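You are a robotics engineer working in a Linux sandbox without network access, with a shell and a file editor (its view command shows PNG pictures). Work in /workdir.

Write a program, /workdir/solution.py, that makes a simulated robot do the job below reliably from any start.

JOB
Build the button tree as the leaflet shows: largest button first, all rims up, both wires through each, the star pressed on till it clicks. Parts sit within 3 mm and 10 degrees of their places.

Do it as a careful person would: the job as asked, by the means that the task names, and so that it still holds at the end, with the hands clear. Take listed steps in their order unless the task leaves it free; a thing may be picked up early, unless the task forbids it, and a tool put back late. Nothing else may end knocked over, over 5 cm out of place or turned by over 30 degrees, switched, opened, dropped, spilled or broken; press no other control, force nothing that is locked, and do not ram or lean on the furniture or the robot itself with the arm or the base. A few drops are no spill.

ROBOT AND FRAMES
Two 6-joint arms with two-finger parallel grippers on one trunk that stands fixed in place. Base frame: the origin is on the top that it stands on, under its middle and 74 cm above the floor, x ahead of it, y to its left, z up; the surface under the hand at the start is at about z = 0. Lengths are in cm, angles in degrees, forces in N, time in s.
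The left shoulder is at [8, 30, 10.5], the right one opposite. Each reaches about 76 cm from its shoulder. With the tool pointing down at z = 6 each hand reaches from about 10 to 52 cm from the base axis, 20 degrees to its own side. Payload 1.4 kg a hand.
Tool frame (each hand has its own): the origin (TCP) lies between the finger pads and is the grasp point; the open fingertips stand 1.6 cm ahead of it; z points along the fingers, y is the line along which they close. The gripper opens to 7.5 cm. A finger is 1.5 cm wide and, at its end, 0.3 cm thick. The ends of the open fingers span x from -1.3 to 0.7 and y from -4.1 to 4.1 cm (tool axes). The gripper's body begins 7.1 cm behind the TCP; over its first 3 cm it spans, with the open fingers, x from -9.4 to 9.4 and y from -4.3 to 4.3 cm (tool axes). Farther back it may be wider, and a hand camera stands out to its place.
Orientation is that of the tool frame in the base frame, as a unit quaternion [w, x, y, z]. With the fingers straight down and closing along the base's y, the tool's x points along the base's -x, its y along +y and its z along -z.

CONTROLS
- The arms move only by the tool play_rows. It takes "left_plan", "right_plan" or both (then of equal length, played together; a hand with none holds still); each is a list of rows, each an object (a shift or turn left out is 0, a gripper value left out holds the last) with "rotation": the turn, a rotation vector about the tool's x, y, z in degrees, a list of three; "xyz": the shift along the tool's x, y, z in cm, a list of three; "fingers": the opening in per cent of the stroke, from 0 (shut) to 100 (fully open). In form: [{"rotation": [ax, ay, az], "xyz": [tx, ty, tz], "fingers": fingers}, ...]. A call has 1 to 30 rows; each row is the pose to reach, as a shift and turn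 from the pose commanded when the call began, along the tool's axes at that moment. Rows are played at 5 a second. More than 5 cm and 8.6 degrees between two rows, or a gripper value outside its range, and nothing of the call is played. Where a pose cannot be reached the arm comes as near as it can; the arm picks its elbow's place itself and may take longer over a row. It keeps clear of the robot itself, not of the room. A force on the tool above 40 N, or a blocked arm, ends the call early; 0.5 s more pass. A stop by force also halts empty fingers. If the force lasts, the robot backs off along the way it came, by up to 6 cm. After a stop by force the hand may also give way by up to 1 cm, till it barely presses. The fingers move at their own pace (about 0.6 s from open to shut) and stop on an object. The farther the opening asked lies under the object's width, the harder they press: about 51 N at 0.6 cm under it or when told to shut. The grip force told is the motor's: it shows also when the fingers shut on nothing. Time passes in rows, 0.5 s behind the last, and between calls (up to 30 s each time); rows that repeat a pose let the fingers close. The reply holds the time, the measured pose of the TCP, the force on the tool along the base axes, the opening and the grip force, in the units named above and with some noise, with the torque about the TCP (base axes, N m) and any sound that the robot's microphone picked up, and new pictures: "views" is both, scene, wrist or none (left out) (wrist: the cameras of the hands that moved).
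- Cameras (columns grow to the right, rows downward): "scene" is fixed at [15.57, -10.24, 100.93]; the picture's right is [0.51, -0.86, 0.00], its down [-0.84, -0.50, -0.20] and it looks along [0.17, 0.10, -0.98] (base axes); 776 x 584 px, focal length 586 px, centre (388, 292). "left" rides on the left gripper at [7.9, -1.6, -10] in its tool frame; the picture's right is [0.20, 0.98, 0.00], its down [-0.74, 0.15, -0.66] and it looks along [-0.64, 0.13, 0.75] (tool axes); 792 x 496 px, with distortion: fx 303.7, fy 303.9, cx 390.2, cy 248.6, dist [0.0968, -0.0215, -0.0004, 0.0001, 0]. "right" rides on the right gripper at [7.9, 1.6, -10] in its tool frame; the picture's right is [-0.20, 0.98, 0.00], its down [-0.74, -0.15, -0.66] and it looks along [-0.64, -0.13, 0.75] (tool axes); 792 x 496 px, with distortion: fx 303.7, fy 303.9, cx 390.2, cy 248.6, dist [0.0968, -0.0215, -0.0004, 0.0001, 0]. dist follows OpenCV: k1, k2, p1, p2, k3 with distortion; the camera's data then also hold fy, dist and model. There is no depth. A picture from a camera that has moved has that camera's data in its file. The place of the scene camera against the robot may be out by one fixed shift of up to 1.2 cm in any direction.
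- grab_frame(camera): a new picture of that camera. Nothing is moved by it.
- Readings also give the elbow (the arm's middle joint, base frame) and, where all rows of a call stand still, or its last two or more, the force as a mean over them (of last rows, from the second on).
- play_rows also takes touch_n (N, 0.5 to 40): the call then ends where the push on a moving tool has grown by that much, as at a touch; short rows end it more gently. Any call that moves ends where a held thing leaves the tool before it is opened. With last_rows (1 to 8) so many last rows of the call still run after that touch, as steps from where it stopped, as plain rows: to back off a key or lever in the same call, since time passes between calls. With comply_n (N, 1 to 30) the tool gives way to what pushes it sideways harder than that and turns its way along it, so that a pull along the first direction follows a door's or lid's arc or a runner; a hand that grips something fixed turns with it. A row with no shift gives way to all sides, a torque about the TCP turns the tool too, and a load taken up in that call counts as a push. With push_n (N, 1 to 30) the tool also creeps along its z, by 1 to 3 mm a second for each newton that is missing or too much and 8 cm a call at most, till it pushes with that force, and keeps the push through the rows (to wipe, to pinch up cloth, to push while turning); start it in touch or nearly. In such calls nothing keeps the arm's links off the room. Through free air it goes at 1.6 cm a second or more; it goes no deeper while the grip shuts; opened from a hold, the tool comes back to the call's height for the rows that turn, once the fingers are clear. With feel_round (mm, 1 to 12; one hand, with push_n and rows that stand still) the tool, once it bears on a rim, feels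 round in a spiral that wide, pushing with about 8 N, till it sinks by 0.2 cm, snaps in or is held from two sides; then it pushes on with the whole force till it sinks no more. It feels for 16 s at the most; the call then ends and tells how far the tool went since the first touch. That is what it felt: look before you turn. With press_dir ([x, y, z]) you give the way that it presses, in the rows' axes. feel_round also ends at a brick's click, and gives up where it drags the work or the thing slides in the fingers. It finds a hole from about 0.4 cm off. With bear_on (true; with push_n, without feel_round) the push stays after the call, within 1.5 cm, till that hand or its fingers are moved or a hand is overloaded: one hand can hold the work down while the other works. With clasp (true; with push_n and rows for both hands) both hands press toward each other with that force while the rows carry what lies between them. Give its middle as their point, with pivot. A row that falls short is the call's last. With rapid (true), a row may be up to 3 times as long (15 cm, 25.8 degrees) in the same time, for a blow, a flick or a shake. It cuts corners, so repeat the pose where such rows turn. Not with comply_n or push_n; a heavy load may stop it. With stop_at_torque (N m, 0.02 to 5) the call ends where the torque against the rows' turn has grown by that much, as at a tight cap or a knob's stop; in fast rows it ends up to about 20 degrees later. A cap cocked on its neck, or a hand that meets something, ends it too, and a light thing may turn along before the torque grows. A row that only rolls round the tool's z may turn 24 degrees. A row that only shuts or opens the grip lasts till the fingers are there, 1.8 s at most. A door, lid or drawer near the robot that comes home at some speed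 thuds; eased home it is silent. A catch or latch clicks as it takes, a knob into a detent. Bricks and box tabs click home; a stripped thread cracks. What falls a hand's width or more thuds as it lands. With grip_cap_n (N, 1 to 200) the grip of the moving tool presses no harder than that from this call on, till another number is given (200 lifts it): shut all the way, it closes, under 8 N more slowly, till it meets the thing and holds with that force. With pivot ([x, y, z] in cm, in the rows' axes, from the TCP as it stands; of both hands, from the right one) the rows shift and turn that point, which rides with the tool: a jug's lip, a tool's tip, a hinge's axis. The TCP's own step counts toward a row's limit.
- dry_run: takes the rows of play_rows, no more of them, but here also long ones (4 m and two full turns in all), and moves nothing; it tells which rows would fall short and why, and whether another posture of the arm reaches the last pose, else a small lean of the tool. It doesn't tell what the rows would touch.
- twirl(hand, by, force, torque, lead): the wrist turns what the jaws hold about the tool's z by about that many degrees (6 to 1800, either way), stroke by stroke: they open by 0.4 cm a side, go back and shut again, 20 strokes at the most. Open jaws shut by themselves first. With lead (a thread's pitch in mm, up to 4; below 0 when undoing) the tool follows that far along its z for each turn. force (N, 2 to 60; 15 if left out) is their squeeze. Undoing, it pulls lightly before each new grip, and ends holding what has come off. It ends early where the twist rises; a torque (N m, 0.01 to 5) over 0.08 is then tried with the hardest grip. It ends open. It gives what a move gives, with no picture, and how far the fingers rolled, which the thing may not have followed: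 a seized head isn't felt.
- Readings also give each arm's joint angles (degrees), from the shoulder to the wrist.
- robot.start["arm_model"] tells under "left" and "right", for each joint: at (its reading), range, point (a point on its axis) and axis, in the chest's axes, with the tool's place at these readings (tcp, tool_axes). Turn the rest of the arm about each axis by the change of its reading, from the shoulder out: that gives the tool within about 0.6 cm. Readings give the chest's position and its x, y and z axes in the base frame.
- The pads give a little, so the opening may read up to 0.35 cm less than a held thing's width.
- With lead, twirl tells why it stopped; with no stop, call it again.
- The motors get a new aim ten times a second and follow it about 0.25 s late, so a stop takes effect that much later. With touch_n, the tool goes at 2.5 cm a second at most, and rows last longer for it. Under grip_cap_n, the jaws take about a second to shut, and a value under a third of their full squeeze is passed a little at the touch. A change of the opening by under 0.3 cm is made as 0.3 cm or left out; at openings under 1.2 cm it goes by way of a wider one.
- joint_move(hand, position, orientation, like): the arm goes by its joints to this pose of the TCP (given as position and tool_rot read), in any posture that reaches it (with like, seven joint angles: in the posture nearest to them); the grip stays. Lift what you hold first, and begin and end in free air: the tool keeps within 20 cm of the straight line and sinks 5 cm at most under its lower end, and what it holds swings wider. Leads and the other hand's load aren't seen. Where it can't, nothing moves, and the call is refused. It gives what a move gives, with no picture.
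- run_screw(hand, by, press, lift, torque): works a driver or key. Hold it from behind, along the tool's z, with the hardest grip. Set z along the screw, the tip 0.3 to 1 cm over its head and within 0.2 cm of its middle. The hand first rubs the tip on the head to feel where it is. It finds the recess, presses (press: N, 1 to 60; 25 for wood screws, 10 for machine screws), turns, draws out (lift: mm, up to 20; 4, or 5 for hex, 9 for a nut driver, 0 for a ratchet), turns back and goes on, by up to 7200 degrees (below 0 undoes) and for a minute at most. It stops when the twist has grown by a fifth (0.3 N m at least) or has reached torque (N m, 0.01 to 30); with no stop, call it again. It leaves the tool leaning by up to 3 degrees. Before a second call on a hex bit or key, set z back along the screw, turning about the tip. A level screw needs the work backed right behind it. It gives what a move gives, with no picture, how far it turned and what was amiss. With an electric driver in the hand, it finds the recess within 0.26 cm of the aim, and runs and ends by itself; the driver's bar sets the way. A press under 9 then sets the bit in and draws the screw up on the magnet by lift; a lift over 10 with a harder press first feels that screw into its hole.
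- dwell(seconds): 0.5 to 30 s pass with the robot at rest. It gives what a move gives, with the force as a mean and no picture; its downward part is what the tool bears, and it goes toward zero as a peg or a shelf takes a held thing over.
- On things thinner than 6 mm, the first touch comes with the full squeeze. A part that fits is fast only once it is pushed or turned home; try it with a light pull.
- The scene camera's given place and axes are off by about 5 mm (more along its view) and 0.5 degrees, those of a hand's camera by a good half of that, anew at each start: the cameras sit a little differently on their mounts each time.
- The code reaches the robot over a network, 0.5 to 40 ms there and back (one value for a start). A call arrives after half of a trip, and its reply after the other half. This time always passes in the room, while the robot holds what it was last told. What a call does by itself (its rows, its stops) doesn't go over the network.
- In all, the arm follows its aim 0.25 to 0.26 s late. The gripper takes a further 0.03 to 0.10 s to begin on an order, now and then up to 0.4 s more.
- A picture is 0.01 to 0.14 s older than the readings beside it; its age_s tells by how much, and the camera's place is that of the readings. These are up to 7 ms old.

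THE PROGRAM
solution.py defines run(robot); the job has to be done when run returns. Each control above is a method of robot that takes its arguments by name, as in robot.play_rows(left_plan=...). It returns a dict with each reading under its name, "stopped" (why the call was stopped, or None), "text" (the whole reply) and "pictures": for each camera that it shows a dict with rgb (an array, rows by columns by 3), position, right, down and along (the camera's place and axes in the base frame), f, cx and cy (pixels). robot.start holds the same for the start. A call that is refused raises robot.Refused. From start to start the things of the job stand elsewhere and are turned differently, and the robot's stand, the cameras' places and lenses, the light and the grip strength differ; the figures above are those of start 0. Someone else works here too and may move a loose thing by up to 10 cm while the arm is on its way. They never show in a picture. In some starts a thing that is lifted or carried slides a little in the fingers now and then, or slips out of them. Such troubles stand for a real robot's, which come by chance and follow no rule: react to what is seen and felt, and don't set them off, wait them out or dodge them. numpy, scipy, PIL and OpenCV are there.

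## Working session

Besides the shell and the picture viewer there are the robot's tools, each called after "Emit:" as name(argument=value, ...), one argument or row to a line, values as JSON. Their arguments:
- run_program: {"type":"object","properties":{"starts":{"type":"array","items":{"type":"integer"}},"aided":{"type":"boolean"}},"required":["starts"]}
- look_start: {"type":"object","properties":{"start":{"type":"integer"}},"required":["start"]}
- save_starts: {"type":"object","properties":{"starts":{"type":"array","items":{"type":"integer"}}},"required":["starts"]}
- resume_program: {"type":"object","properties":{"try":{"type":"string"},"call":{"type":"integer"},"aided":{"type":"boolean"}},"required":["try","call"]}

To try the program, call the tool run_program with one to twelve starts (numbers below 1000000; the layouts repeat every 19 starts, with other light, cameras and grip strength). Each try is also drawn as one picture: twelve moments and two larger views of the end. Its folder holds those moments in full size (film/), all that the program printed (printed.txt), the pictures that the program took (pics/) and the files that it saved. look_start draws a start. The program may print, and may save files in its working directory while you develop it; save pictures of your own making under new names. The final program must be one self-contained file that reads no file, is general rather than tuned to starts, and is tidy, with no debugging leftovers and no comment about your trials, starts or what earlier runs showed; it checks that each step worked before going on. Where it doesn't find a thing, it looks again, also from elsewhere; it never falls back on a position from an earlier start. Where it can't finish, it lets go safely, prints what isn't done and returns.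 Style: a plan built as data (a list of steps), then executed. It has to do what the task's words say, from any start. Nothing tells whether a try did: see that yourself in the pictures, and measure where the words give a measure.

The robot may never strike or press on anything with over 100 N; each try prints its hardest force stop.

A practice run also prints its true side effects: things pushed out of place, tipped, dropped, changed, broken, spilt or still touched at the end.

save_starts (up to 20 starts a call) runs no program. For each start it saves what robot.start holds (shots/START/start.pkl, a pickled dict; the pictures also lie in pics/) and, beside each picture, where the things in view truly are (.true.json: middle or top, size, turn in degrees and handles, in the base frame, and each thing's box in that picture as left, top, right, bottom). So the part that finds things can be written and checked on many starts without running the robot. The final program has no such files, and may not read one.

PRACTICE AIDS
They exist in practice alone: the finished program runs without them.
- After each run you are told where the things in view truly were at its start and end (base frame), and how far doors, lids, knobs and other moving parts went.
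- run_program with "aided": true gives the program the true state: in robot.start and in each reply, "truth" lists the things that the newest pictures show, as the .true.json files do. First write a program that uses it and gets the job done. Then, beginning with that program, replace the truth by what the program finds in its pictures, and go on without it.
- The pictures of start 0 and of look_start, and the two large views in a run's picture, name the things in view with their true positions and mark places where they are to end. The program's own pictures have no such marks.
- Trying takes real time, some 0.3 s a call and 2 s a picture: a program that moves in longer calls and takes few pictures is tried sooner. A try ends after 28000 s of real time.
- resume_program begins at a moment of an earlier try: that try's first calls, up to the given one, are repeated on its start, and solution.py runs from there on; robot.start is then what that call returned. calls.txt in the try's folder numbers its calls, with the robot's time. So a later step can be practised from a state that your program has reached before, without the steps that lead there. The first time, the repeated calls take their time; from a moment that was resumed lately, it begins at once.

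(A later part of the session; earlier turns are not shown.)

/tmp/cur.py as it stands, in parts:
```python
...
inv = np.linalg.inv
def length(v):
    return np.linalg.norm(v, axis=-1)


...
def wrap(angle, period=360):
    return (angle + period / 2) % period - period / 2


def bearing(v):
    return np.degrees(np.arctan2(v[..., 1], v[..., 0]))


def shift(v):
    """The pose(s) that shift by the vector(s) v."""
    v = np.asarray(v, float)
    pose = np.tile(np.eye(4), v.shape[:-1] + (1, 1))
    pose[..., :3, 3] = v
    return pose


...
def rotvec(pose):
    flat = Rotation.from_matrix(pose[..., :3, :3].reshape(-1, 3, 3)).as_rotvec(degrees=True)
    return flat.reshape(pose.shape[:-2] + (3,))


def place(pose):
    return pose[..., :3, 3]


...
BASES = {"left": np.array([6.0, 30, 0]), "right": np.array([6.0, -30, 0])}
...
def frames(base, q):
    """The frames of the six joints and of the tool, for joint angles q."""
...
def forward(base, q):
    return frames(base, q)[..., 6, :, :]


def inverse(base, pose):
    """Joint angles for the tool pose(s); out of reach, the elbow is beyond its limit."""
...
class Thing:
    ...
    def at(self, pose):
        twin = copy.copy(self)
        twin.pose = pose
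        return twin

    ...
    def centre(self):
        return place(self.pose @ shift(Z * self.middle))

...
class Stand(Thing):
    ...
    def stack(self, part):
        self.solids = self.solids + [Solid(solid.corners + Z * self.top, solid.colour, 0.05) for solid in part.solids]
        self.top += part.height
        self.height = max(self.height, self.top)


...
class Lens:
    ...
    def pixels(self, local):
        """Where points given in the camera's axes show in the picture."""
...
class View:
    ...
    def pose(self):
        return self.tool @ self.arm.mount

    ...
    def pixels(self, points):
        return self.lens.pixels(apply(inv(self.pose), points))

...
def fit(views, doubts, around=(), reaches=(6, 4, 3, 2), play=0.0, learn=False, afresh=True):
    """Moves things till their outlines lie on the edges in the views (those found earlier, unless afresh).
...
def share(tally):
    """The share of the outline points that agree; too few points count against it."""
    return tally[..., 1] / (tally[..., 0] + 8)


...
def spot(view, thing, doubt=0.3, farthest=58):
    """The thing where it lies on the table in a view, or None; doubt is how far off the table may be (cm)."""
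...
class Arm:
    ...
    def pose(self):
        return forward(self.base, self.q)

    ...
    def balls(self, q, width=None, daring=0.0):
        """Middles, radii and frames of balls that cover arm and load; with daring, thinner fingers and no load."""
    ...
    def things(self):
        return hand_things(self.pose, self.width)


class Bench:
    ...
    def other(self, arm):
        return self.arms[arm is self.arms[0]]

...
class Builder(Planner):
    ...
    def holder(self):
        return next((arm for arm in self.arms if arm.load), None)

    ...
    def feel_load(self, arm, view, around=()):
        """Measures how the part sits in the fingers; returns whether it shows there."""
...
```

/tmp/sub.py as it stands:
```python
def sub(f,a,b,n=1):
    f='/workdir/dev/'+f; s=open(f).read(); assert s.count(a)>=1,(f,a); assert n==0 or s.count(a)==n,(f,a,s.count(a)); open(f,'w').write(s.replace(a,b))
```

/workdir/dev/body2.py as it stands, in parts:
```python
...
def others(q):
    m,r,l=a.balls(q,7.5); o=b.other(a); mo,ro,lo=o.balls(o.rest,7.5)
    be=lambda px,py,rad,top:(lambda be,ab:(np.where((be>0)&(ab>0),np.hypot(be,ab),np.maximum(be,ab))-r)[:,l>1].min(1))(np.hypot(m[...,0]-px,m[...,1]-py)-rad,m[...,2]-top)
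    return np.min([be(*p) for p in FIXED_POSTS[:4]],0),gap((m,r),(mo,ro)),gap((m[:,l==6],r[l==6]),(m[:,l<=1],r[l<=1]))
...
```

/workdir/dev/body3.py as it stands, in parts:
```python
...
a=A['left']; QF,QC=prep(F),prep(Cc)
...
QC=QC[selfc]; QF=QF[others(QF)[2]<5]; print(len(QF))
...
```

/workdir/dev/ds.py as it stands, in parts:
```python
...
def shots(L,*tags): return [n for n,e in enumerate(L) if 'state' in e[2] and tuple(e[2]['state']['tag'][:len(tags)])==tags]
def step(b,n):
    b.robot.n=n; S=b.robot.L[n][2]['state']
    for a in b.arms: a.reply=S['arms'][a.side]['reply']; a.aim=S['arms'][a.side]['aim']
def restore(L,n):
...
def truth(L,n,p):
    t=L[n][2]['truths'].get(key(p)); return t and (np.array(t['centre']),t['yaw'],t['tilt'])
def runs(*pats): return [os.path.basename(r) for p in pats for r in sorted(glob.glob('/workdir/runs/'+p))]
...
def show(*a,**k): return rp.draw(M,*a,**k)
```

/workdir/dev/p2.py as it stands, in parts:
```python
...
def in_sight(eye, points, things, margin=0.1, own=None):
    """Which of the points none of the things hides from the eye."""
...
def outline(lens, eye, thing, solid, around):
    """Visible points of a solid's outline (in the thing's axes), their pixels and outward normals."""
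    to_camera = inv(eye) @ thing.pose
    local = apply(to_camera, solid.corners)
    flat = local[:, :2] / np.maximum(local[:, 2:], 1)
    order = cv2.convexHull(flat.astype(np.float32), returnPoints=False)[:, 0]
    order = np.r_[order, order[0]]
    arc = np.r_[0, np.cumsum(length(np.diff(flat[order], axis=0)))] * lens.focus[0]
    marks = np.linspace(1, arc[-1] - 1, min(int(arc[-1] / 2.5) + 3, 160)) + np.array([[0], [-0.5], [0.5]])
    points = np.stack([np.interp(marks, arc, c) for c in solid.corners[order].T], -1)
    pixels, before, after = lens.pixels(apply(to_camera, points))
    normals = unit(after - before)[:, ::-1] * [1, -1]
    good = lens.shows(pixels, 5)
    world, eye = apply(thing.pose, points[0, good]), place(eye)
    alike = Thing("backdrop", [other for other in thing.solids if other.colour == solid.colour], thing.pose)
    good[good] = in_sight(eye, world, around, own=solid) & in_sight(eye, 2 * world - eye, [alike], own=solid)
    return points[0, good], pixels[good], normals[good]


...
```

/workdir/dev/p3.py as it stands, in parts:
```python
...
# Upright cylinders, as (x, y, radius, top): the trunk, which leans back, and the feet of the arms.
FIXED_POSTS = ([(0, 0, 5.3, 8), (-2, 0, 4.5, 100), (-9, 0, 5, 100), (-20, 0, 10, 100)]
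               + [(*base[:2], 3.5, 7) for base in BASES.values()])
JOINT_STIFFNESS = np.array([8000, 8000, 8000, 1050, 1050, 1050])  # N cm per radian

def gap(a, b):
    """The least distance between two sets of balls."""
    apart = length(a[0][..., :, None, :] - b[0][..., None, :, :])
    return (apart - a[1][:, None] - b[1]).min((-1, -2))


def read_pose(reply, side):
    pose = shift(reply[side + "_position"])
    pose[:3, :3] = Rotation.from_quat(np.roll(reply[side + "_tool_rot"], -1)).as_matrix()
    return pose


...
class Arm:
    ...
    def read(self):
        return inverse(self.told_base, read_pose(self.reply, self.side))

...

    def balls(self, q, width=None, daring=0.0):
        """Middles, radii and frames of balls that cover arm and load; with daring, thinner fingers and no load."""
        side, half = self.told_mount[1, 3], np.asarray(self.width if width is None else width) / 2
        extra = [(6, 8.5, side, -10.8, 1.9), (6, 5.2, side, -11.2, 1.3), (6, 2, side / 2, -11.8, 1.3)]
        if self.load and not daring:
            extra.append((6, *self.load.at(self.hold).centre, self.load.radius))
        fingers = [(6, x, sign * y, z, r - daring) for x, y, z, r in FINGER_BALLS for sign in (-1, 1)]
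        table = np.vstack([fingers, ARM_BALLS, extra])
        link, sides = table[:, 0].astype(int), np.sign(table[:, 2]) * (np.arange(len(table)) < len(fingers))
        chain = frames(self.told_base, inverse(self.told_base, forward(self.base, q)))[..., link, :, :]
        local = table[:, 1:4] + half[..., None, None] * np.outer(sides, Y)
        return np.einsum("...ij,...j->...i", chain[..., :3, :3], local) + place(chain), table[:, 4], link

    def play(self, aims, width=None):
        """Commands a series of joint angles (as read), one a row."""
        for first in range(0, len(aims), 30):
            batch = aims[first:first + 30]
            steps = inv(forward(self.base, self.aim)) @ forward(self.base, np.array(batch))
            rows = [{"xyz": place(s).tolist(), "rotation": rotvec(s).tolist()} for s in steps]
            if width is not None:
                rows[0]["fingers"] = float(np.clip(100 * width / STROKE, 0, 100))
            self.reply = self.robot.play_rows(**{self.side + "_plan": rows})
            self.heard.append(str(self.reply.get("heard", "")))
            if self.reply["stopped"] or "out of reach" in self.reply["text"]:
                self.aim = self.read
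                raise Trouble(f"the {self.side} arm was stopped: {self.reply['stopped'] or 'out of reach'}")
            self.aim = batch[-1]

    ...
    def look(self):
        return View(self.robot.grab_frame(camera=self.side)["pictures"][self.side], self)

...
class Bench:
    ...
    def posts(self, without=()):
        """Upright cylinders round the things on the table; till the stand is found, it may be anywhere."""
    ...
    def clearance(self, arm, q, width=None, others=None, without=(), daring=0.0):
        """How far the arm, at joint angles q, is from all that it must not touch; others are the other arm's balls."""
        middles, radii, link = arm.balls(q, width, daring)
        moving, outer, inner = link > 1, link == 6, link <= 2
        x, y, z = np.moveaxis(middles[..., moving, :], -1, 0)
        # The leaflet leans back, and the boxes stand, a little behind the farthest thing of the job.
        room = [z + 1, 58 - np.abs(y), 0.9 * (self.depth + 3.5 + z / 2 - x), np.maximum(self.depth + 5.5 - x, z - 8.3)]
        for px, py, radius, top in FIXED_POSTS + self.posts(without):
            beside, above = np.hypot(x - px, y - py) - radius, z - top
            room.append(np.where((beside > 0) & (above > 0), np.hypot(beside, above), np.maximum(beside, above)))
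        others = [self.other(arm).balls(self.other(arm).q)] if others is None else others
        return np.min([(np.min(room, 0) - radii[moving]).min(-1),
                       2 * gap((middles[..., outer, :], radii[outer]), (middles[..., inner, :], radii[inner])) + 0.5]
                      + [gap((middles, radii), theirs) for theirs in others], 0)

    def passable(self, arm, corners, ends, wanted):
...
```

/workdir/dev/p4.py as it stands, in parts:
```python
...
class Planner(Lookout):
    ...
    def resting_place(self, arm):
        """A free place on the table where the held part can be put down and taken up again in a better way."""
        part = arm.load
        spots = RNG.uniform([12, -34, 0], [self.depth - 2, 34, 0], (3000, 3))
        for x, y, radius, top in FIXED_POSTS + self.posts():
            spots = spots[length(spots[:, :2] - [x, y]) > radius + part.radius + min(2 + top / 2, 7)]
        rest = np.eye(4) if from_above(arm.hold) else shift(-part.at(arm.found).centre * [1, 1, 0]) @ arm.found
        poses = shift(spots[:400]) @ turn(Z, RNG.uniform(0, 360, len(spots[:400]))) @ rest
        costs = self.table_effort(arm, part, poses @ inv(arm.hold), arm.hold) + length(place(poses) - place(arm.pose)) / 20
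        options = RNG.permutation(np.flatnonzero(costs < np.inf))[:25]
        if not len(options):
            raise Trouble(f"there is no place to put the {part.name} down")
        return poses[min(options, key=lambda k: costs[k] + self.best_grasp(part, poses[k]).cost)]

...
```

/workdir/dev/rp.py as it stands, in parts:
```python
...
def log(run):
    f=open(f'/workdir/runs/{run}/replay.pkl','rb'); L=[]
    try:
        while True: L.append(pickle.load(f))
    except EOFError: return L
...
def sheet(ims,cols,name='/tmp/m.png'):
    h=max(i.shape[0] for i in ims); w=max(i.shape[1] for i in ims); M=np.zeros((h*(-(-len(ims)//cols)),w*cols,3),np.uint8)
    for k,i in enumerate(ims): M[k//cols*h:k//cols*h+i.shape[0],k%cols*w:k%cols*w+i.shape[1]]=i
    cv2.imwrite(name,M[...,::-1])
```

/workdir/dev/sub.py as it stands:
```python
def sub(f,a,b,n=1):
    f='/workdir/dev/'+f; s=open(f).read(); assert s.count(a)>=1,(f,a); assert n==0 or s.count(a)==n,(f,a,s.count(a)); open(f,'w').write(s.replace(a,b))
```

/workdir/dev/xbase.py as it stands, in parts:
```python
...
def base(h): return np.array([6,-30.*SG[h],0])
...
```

View /tmp/n.png

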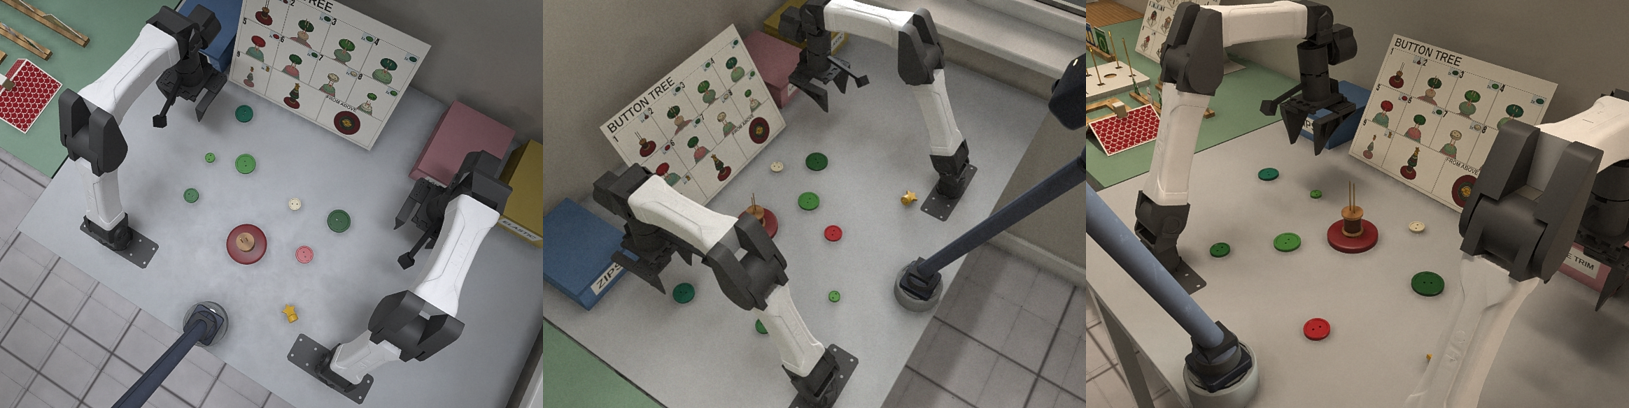

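```bash
cd /workdir/dev && export OMP_NUM_THREADS=1 && sed -n '1,/^sC,sF/p' body2.py > body3.py && cat >> body3.py <<'E'
Q=np.vstack([QC,QF]); y=np.r_[np.ones(len(QC)),-np.ones(len(QF))]
m,r,l=a.balls(Q,7.5); H,hr=m[:,l==6],r[l==6]; s=np.r_[sC,sF]
def box(hx,hy,top):
    d=np.abs(H-[6,30,0])-[hx,hy,top]; return (length(np.maximum(d,0))+np.minimum(d.max(-1),0)-hr).min(1)
res=[]
for hx in (3,4,5):
  for hy in (6,8,10,11):
    for top in (0.5,2,4,6,8):
      for mg in (0,.5,1):
        g=np.minimum(s-mg,box(hx,hy,top)); res.append((3*(np.maximum(g[y>0],0)).sum()+np.maximum(-g[y<0],0).sum()*.5,hx,hy,top,mg,(g[y>0]>.3).sum(),(g[y<0]<0).sum()))
for x in sorted(res)[:6]: print(np.array(x))
_,hx,hy,top,mg,*_=min(res); g=np.minimum(s-mg,box(hx,hy,top))
for th in (0,.5,1,1.5,2): print(th,'missed',(g[y>0]>th).sum(),'free blocked',(g[y<0]<th).sum())
k=(y>0)&(g>.7); print(np.c_[Q[k].round(),place(forward(a.base,Q[k])),g[k]])
E
python3 body3.py 2>&1 | tail -n +3
```

```text
[ 83.91   4.    11.     6.     0.    23.   243.  ]
[ 98.94   5.    11.     6.     0.    23.   306.  ]
[103.43   3.    11.     6.     0.    34.   219.  ]
[117.19   4.    10.     6.     0.    39.   208.  ]
[124.64   4.    11.     6.     0.5    1.   526.  ]
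[126.06   5.    10.     6.     0.    38.   261.  ]
0 missed 52 free blocked 243
0.5 missed 7 free blocked 629
1 missed 0 free blocked 1295
1.5 missed 0 free blocked 2109
2 missed 0 free blocked 2990
[[-65.   -33.    43.    79.     4.    35.    13.25  22.75  10.51   0.73]
 [ 60.   -37.    37.    85.     3.   -45.    12.81  37.17  13.1    0.72]]
```

```bash
cd /workdir/dev && export OMP_NUM_THREADS=1 && sed -n '1,/^    return np.min(\[be/p' body2.py > body4.py && cat >> body4.py <<'E'
Q=np.vstack([QC,QF]); y=np.r_[np.ones(len(QC)),-np.ones(len(QF))]
m,r,l=a.balls(Q,7.5)
def box(c,h,sel):
    d=np.abs(m[:,sel]-c)-h; return (length(np.maximum(d,0))+np.minimum(d.max(-1),0)-r[sel]).min(1)
t,o,s=others(Q); own=np.minimum(s,box([6,30,0],[4,11,6],l==6)); oth=box([6,-30,0],[4,11,6],l>1)
k=(y>0)&(own>1)&(oth>1); print('left',k.sum(),'trunk',np.sort(t[k]).round(1)); print('oth foot hits',np.sort(oth[(y>0)&(oth<=1)]).round(1),'free',np.sort(oth[y<0])[:10])
j=k&(t>.8); print(np.c_[Q[j].round(),place(forward(a.base,Q[j])),t[j],o[j],own[j]])
E
python3 body4.py 2>&1
```

```text
left 44 trunk [-3.4 -1.8 -1.8 -1.6 -1.5 -1.4 -1.3 -1.3 -1.2 -1.1 -1.1 -1.1 -1.  -1.  -0.9 -0.9 -0.9 -0.9 -0.9 -0.7 -0.7 -0.6 -0.6 -0.6 -0.6 -0.5 -0.5 -0.4 -0.4 -0.4 -0.3 -0.2 -0.2 -0.2 -0.2 -0.1 -0.1
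 -0.1 -0.   0.   0.1  0.1  0.5  0.6]
oth foot hits [-1.1 -1.1 -1.1 -1.  -1.  -0.9 -0.9 -0.9 -0.8 -0.7 -0.7 -0.6 -0.6 -0.6 -0.6 -0.6 -0.6 -0.5 -0.5 -0.4 -0.4 -0.4 -0.3 -0.3 -0.3 -0.3 -0.3 -0.2 -0.2 -0.2 -0.2 -0.2 -0.   0.1  0.1] free [-0.51 -0.42 -0.41 -0.22 -0.15 -0.09  0.    0.04  0.04  0.05]
[]
```

```bash
cd /workdir/dev && export OMP_NUM_THREADS=1 && python3 - <<'E'
from sub import sub
sub('p3.py','''FIXED_POSTS = ([(0, 0, 5.3, 8), (-2, 0, 4.5, 100), (-9, 0, 5, 100), (-20, 0, 10, 100)]
               + [(*base[:2], 3.5, 7) for base in BASES.values()])
''','''TRUNK = [(0, 0, 5.3, 8), (-2, 0, 4.5, 100), (-9, 0, 5, 100), (-20, 0, 10, 100)]
FEET = [(*base[:2], 3.5, 7) for base in BASES.values()]
FOOT_BOX = np.array([4, 11, 6])  # half sizes of the box round a foot and its plate, which the robot keeps out of
''')
sub('p3.py','''def read_pose(''','''def beyond(excess):
    """The distance from a shape, given how far a point lies outside it along each of its axes."""
    return length(np.maximum(excess, 0)) + np.minimum(excess.max(-1), 0)


def off_posts(points, posts):
    return [beyond(np.stack([length(points[..., :2] - [x, y]) - radius, points[..., 2] - top], -1)) for x, y, radius, top in posts]


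def folded_gap(middles, radii, link):
    """The least distance between an arm's hand and its own upper links."""
    return gap(*((middles[..., group, :], radii[group]) for group in (link == 6, link <= 2)))


def read_pose(''')
sub('p3.py','''    def balls(self, q, width=None, daring=0.0):''','''    def balls(self, q, width=None, daring=0.0, as_read=False):''')
sub('p3.py','''        chain = frames(self.told_base, inverse(self.told_base, forward(self.base, q)))[..., link, :, :]
''','''        angles = q - self.offsets if as_read else inverse(self.told_base, forward(self.base, q))
        chain = frames(self.told_base, angles)[..., link, :, :]
''')
sub('p3.py','''    def play(self, aims''','''    def guard_room(self, q, width):
        """How far the arm is from the robot's body as the robot itself reckons it: by the angles read."""
        middles, radii, link = self.balls(q, width, 0.01, as_read=True)
        moving = middles[..., link > 1, :]
        room = off_posts(moving, TRUNK) + [beyond(np.abs(moving - base) - FOOT_BOX) for base in BASES.values()]
        return np.minimum((np.min(room, 0) - radii[link > 1]).min(-1), folded_gap(middles, radii, link) - 0.3)

    def play(self, aims''')
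sub('p3.py','''        moving, outer, inner = link > 1, link == 6, link <= 2
        x, y, z = np.moveaxis(middles[..., moving, :], -1, 0)
''','''        moving = middles[..., link > 1, :]
        x, y, z = np.moveaxis(moving, -1, 0)
''')
sub('p3.py','''        for px, py, radius, top in FIXED_POSTS + self.posts(without):
            beside, above = np.hypot(x - px, y - py) - radius, z - top
            room.append(np.where((beside > 0) & (above > 0), np.hypot(beside, above), np.maximum(beside, above)))
''','''        room += off_posts(moving, TRUNK + FEET + self.posts(without))
''')
sub('p3.py','''        return np.min([(np.min(room, 0) - radii[moving]).min(-1),
                       2 * gap((middles[..., outer, :], radii[outer]), (middles[..., inner, :], radii[inner])) + 0.5]
                      + [gap((middles, radii), theirs) for theirs in others], 0)
''','''        return np.min([(np.min(room, 0) - radii[link > 1]).min(-1), 2 * folded_gap(middles, radii, link) + 0.5,
                       1.5 * arm.guard_room(q, width) + 0.5] + [gap((middles, radii), theirs) for theirs in others], 0)
''')
sub('p3.py','''        for first in range(0, len(aims), 30):
            batch = aims[first:first + 30]
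''','''        for first in range(0, len(aims), 22):  # so that no call turns the tool by half a turn
            batch = aims[first:first + 22]
''')
sub('p4.py','FIXED_POSTS','TRUNK + FEET')
E
cat > st.py <<'E'
from ds import *
ims=[]
for r in ('019_start12','019_start11'):
    L=log(r); N=[n for n in shots(L,'take') if len(L[n][2]['state']['loose'])==1]
    for n in N[1:12:3]:
        b=restore(L,n); a=[a for a in b.arms if a.side==L[n][1]['camera']][0]; v=a.look(); p=b.loose[0]; t=truth(L,n,p)
        tw=spot(v,p); print(r,n,a.side,t,p.lost_at,tw and (tw.centre,round(tw.distance,1),round(tw.lift,2)))
        if tw is None: tw=p.at(shift(t[0]*[1,1,0])@p.rests[0])
        ims.append(show(v,[tw],size=380,box=np.r_[v.pixels(t[0][None])[0]-80,v.pixels(t[0][None])[0]+80]))
sheet(ims,4)
E
python3 st.py; grep -B1 -A6 "star" ../runs/019_start12/say.txt | grep -v pin_stand | tail -8 | cut -c1-200
```

```text
019_start12 436 left (array([15.4, -7.9,  0.9]), -1.0, 103) [15.59 -7.07  1.02] (array([15.65, -8.43,  1.26]), np.float64(19.6), np.float64(0.24))
019_start12 445 right (array([15.4, -7.9,  0.9]), -1.0, 103) [15.75 -8.41  1.02] (array([15.53, -6.97,  0.72]), np.float64(19.0), np.float64(-0.3))
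019_start12 454 left (array([15.4, -7.9,  0.9]), -1.0, 103) [15.49 -7.02  1.02] (array([15.61, -8.44,  1.2 ]), np.float64(19.8), np.float64(0.18))
019_start12 463 right (array([15.4, -7.9,  0.9]), -1.0, 103) [15.62 -8.35  1.02] (array([15.49, -7.02,  0.75]), np.float64(19.0), np.float64(-0.27))
019_start11 495 right (array([  3. , -15.6,   0.9]), -176.0, 103) [  3.4  -17.08   1.23] (array([  3.54, -17.02,   0.86]), np.float64(17.9), np.float64(-0.16))
019_start11 501 right (array([  3. , -15.6,   0.9]), -176.0, 103) [  3.61 -17.06   1.02] (array([  3.64, -17.06,   0.73]), np.float64(18.0), np.float64(-0.29))
019_start11 507 right (array([  3. , -15.6,   0.9]), -176.0, 103) [  3.61 -17.06   1.02] (array([  3.59, -17.06,   0.77]), np.float64(18.0), np.float64(-0.25))
019_start11 513 right (array([  3. , -15.6,   0.9]), -176.0, 103) [  3.56 -17.07   1.02] (array([  3.58, -17.07,   0.81]), np.float64(18.0), np.float64(-0.21))
[932s #565] take TROUBLE the star does not stay in sight
[932s #565] fetch TROUBLE the star does not stay in sight
[932s #565-565 cpu0.0] recover 
[986s #580] take TROUBLE the star does not stay in sight
[986s #580] fetch TROUBLE the star does not stay in sight
[986s #580-580 cpu0.0] recover 
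[992s #580-581 cpu0.4] give_up 
end t 992.4 calls 581 cpu 162.937684293
```

View /tmp/m.png

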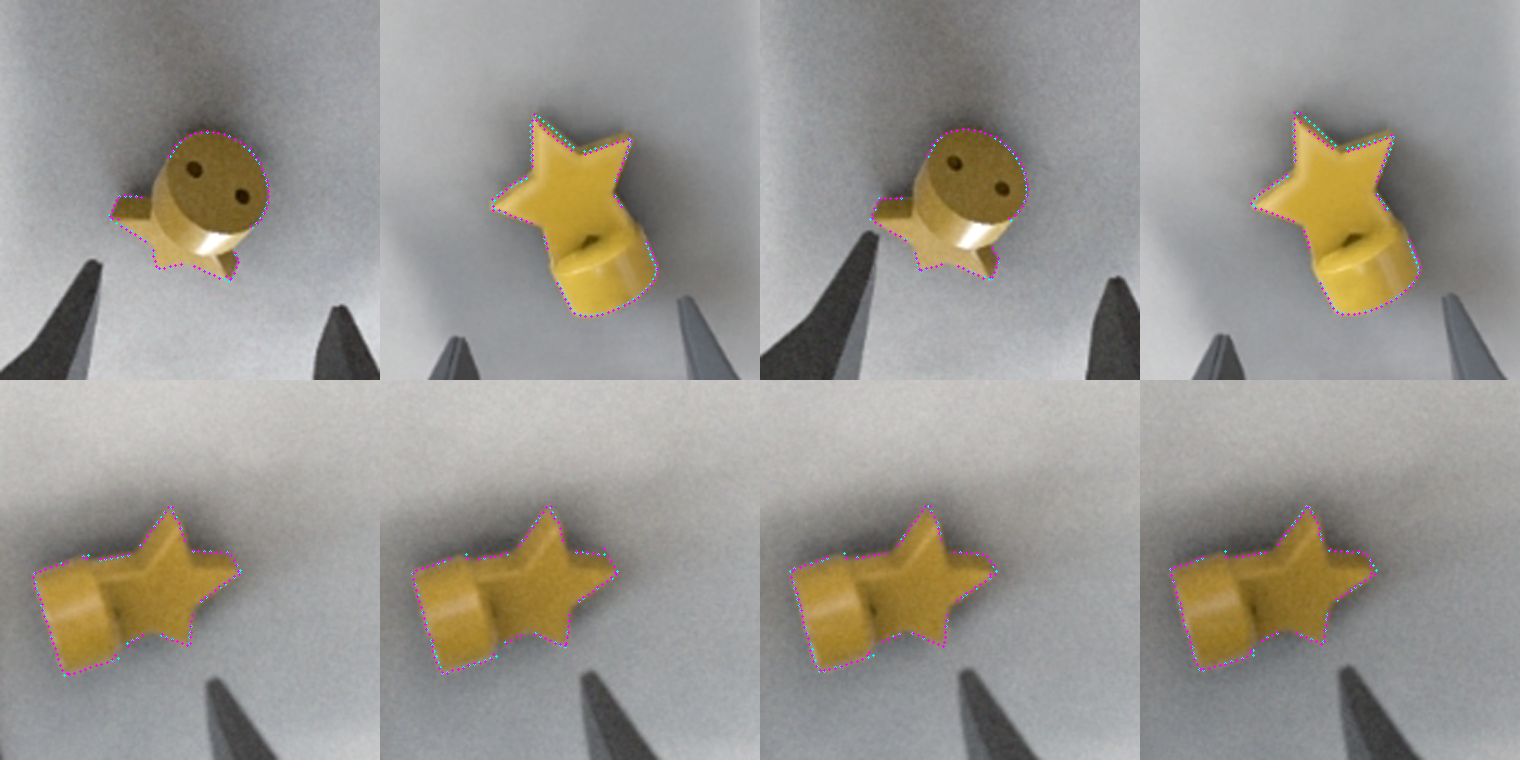

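```bash
cd /workdir/dev && export OMP_NUM_THREADS=1 && grep -A30 "close_in star" ../runs/019_start13/say.txt | grep -v "pin_stand\|fetch\|hand_over T\|recover" | head -12 | cut -c1-190; cat > st.py <<'E'
from ds import *
ims=[]
for r in ('019_start13','019_start7'):
    L=log(r); N=[n for n in shots(L,'close_in','hand_over')]
    for n in N[:6 if '13' in r else 2]:
        b=restore(L,n); a=[a for a in b.arms if a.side==L[n][1]['camera']][0]; v=a.look(); p=b.loose[0]; t=truth(L,n,p); around=b.other(a).things()
        p0=p.at(p.pose); s=share(fit([v],{p:[1.2]*3+[0]*3},around,(36,16,6,3,2)))
        print(r,n,a.side,t,p0.centre,p.centre,s)
        c=v.pixels(p0.centre[None])[0]
        ims.append(show(v,[p0],around,size=380,box=np.r_[c-90,c+90]))
sheet(ims,4)
E
python3 st.py
```

```text
[461s #445-455 cpu0.2] close_in star right cost 5.8 w 2.37 at [ 17.88 -23.63   2.08] tilt 28 q [ 16. -34.  62.  55.  25. -64.] star: e[ 0.06 -0.41] z1.33 yaw e-16 F [-0.7 -1.4  0.4]
[463s #457-457 cpu0.0] feel_load True seen 0.68 hold [0.32 0.02 0.77] w 2.37 tilt 109.4 star: e[-0.49  0.02] z5.59 yaw e10 truth (array([ 18.6, -21.8,   5.2]), 161.0, 103)
[463s #457-457 cpu0.2] meeting [  5.27  20.59   4.77   1.19 141.    85.  ]
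[467s #459-459 cpu0.0] feel_load True seen 0.77 hold [0.26 0.01 0.82] w 2.37 tilt 88.3 star: e[-0.49  0.53] z12.12 yaw e23 truth (array([18.9,  1. , 11.8]), 138.0, 93)
[476s #466] close_in TROUBLE the star is not before the fingers
[478s #468-468 cpu0.0] feel_load True seen 0.80 hold [0.26 0.01 0.82] w 2.37 tilt 88.7 star: e[-0.38  0.49] z12.27 yaw e19 truth (array([18.8,  1.2, 12. ]), 140.0, 92)
[478s #468-468 cpu0.2] meeting [  5.23  25.01   6.95   1.33 149.    93.  ]
[486s #471-471 cpu0.0] feel_load True seen 0.72 hold [ 0.26 -0.01  0.81] w 2.34 tilt 62.8 star: e[-0.26  0.51] z14.80 yaw e12 truth (array([21. ,  8.1, 15.4]), 172.0, 54)
[489s #473] close_in TROUBLE the star is not before the fingers
[490s #475-475 cpu0.0] feel_load True seen 0.73 hold [ 0.26 -0.03  0.8 ] w 2.34 tilt 63.9 star: e[-0.29  0.53] z14.84 yaw e13 truth (array([21.1,  8.1, 15.4]), 172.0, 54)
[490s #475-475 cpu0.2] meeting [  5.47  25.05   5.02   1.34 118.    70.  ]
[496s #478-478 cpu0.0] feel_load True seen 0.77 hold [ 0.26 -0.07  0.78] w 2.25 tilt 68.2 star: e[0.15 0.43] z16.11 yaw e2 truth (array([22.7,  3. , 16.9]), -178.0, 55)
019_start13 461 left (array([18.8,  1.2, 12. ]), 138.0, 93) [18.41  1.53 12.17] [18.51  0.72 12.15] [[0.35]]
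019_start13 466 left (array([18.8,  1.2, 12. ]), 139.0, 92) [18.51  0.72 12.15] [19.16  0.53 12.08] [[0.23]]
019_start13 473 left (array([21.1,  8.1, 15.4]), 172.0, 54) [20.74  8.61 15.67] [20.48  8.07 15.59] [[0.35]]
019_start13 480 left (array([22.6,  3. , 16.9]), -178.0, 55) [22.85  3.43 16.81] [22.76  2.66 16.6 ] [[0.31]]
019_start13 487 left (array([27.4,  9.5, 19.3]), 173.0, 60) [27.54  9.79 19.47] [27.5   9.32 18.9 ] [[0.26]]
019_start13 494 left (array([ 36.1, -11.9,  22.4]), 156.0, 52) [ 36.51 -12.01  22.06] [ 36.89 -12.74  22.23] [[0.41]]
019_start7 454 left (array([ 33.8, -18. ,  23.8]), 178.0, 65) [ 34.39 -18.35  23.43] [ 34.45 -18.37  24.3 ] [[0.33]]
019_start7 461 left (array([ 37.1, -15.2,  16.6]), -165.0, 67) [ 37.66 -15.42  16.25] [ 38.53 -16.23  16.81] [[0.5]]
```

View /tmp/m.png

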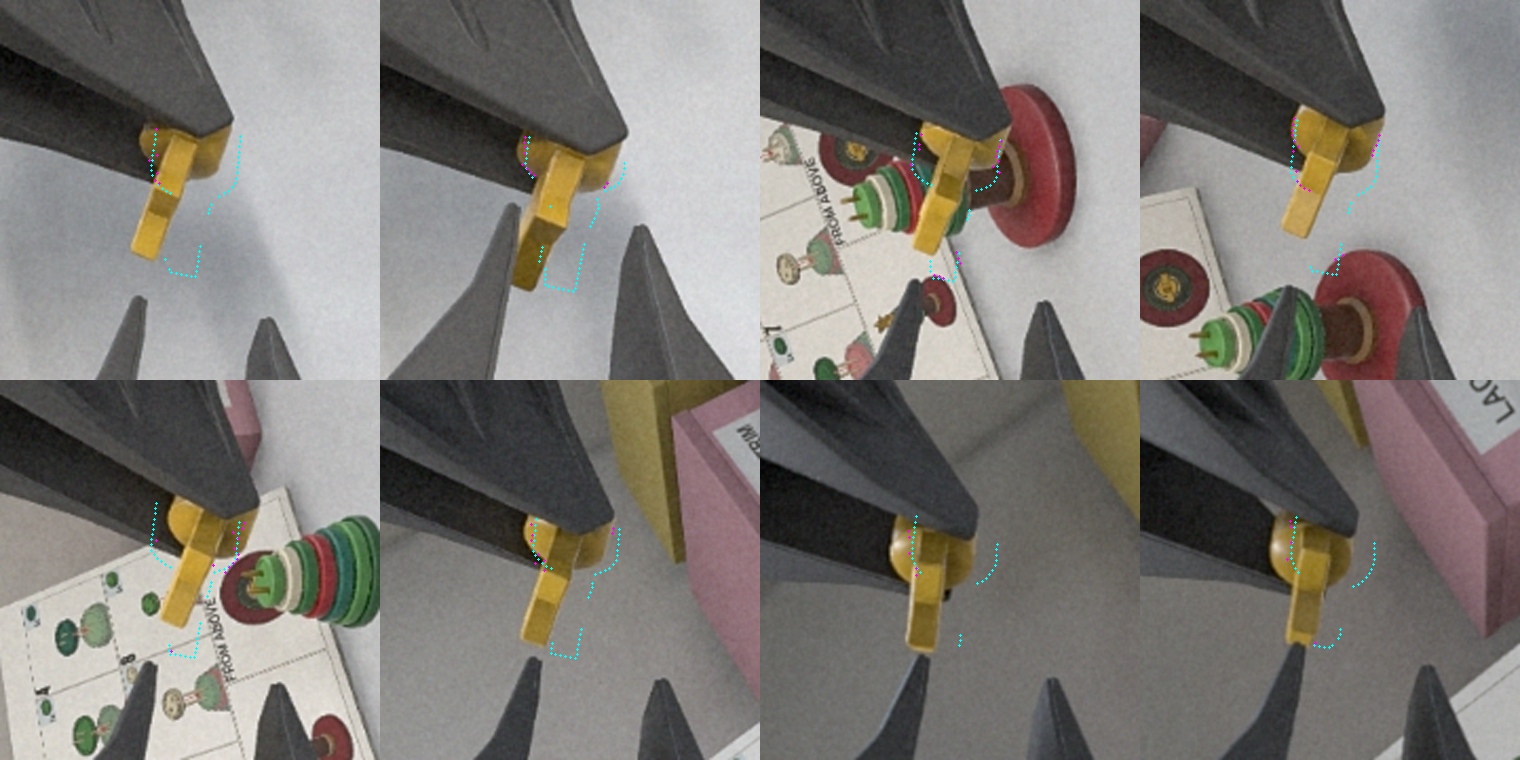

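```bash
cd /workdir/dev && export OMP_NUM_THREADS=1 && python3 - <<'E'
from sub import sub
sub('p2.py','''    good[good] = in_sight(eye, world, around, own=solid) & in_sight(eye, 2 * world - eye, [alike], own=solid)
''','''    good[good] = (in_sight(eye, world, [other for other in around if other is not thing])
                  & in_sight(eye, world, [thing], -0.01, solid) & in_sight(eye, 2 * world - eye, [alike], -0.01, solid))
''')
E
cat > st.py <<'E'
from ds import *
ims=[]
for r in ('019_start13','019_start7'):
    L=log(r); N=[n for n in shots(L,'close_in','hand_over')]
    for n in N[:4:3] if '13' in r else N[:2]:
        k=[j for j in shots(L,'hand_over') if j<n][-1]
        b=restore(L,k); g=b.holder(); v=g.look(); p=b.loose[0]; b.feel_load(g,v); c=v.pixels(p.centre[None])[0]; print(b.seen)
        ims.append(show(v,[p],size=380,box=np.r_[c-70,c+70]))
        b=restore(L,n); a=[a for a in b.arms if a.side==L[n][1]['camera']][0]; v=a.look(); p=b.loose[0]; t=truth(L,n,p); around=b.other(a).things()
        p0=p.at(p.pose); s=share(fit([v],{p:[1.2]*3+[0]*3},around,(36,16,6,3,2)))
        print(r,n,a.side,t,p0.centre,p.centre,s)
        c=v.pixels(p0.centre[None])[0]
        ims.append(show(v,[p],around,size=380,box=np.r_[c-70,c+70]))
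sheet(ims,4)
E
python3 st.py
```

```text
0.7543033750433671
019_start13 461 left (array([18.8,  1.2, 12. ]), 138.0, 93) [18.41  1.53 12.17] [18.9   1.2  12.87] [[0.35]]
0.7767949124834231
019_start13 480 left (array([22.6,  3. , 16.9]), -178.0, 55) [22.85  3.43 16.81] [22.59  2.97 17.59] [[0.29]]
0.8874657927522925
019_start7 454 left (array([ 33.8, -18. ,  23.8]), 178.0, 65) [ 34.39 -18.35  23.43] [ 34.89 -19.09  24.12] [[0.79]]
0.9084914634895271
019_start7 461 left (array([ 37.1, -15.2,  16.6]), -165.0, 67) [ 37.66 -15.42  16.25] [ 38.56 -16.31  16.71] [[0.69]]
```

View /tmp/m.png

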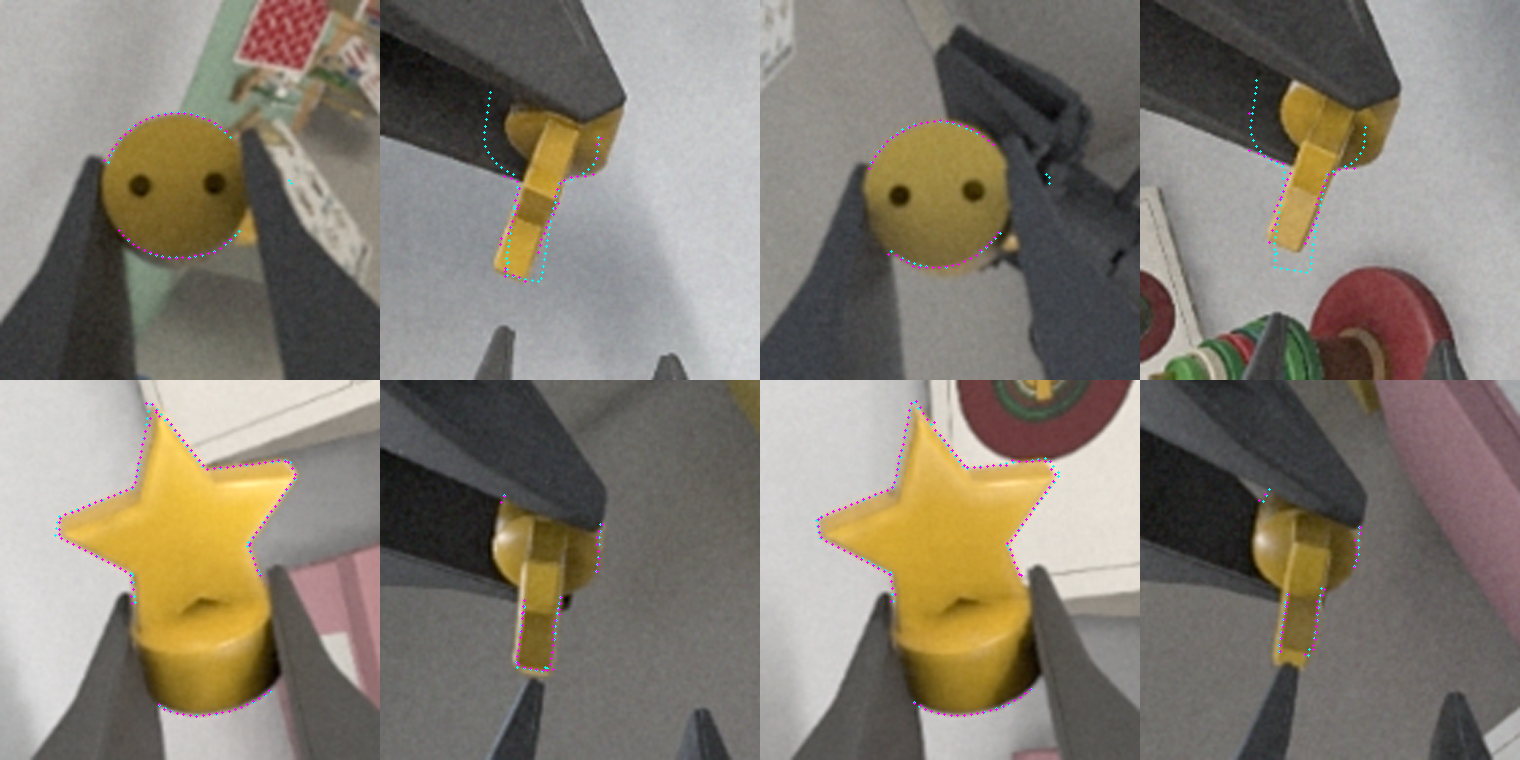

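```bash
cd /workdir/dev && export OMP_NUM_THREADS=1 && cat > st.py <<'E'
from ds import *
ims=[]
for r in runs('016_*','019_*'):
    L=log(r); N=[n for n in shots(L,'close_in','hand_over')]; H=shots(L,'hand_over'); done=set()
    for n in N:
        k=[j for j in H if j<n][-1]
        if k in done: continue
        done.add(k)
        b=restore(L,k); g=b.holder(); theirs=g.look(); p=g.load; b.feel_load(g,theirs); step(b,n); a=b.other(g); mine=a.look(); t=truth(L,n,p); hand_=g.things()
        y0=wrap(bearing(p.pose[:3,0])-t[1],180),np.degrees(np.arccos(p.pose[2,2]))-t[2]; p0=p.pose
        fit([mine],{p:np.zeros(6)},hand_,(36,16,8),.8)
        ta=fit([mine,theirs],{p:1.5*p.held_doubt},hand_,(16,10,5,3,2),.5)
        print(r,n,share(ta).ravel(),'yaw,tilt err before',np.round(y0),'after',np.round([wrap(bearing(p.pose[:3,0])-t[1],180),np.degrees(np.arccos(p.pose[2,2]))-t[2]]),'turn %.0f'%length(rotvec(p.pose@inv(p0))),'shift',place(a.pose@inv(mine.tool)@p.pose)-place(p0))
        c=mine.pixels(p.centre[None])[0]
        if share(ta).min()<.65: ims.append(show(mine,[p],hand_,size=300,box=np.r_[c-70,c+70]))
sheet(ims,5)
E
python3 st.py
```

```text
016_start0 469 [0.74 0.84] yaw,tilt err before [-1.  1.] after [-2.  1.] turn 3 shift [0.17 0.09 0.4 ]
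016_start1 454 [0.69 0.86] yaw,tilt err before [ 0. -1.] after [-0. -0.] turn 1 shift [-0.09 -0.39 -0.04]
016_start3 443 [0.89 0.81] yaw,tilt err before [-2. -1.] after [-1. -0.] turn 1 shift [ 0.3  -0.35 -0.5 ]
019_start10 439 [0.84 0.93] yaw,tilt err before [0. 0.] after [ 0. -1.] turn 1 shift [-0.49  0.2   0.86]
019_start13 461 [0.7  0.71] yaw,tilt err before [24. -5.] after [ 8. -3.] turn 13 shift [-0.08 -0.24  0.54]
019_start13 473 [0.79 0.73] yaw,tilt err before [12.  9.] after [2. 1.] turn 14 shift [-0.27 -0.5  -0.56]
019_start13 480 [0.83 0.78] yaw,tilt err before [ 2. 13.] after [-2.  1.] turn 15 shift [-0.44 -0.56 -0.18]
019_start13 487 [0.84 0.82] yaw,tilt err before [-1. 13.] after [0. 1.] turn 12 shift [-0.02 -0.46 -0.77]
019_start13 494 [0.74 0.75] yaw,tilt err before [ 3. 10.] after [3. 2.] turn 8 shift [ 0.07 -0.38  0.05]
019_start13 504 [0.87 0.77] yaw,tilt err before [-1. 11.] after [-2.  4.] turn 10 shift [-0.13 -0.39 -0.44]
019_start13 511 [0.84 0.84] yaw,tilt err before [-1. 12.] after [-2.  2.] turn 11 shift [-0.48 -0.32  0.08]
019_start13 518 [0.85 0.77] yaw,tilt err before [-3. 11.] after [0. 1.] turn 12 shift [ 0.77 -0.68 -0.06]
019_start14 449 [0.73 0.85] yaw,tilt err before [-0.  1.] after [0. 0.] turn 1 shift [-0.02 -0.12  0.22]
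019_start2 499 [0.81 0.76] yaw,tilt err before [ 6. -2.] after [ 1. -0.] turn 15 shift [-0.88  0.41 -0.07]
019_start4 442 [0.64 0.92] yaw,tilt err before [-2.  2.] after [-2.  2.] turn 1 shift [0.22 0.49 0.58]
019_start5 450 [0.84 0.88] yaw,tilt err before [-1. -0.] after [-2.  1.] turn 1 shift [-0.31 -0.45  0.18]
019_start6 430 [0.78 0.85] yaw,tilt err before [-1.  0.] after [-1.  1.] turn 1 shift [-0.09 -0.16  0.16]
019_start7 454 [0.84 0.85] yaw,tilt err before [-1.  3.] after [-0.  1.] turn 3 shift [ 0.02 -0.31  0.48]
019_start7 461 [0.73 0.9 ] yaw,tilt err before [0. 0.] after [-0.  0.] turn 2 shift [ 0.29 -0.5   0.52]
019_start8 476 [0.64 0.81] yaw,tilt err before [1. 1.] after [1. 1.] turn 1 shift [-0.24  0.06 -0.43]
019_start9 452 [0.82 0.65] yaw,tilt err before [-1.  3.] after [-3.  1.] turn 4 shift [-0.7   0.63 -0.15]
```

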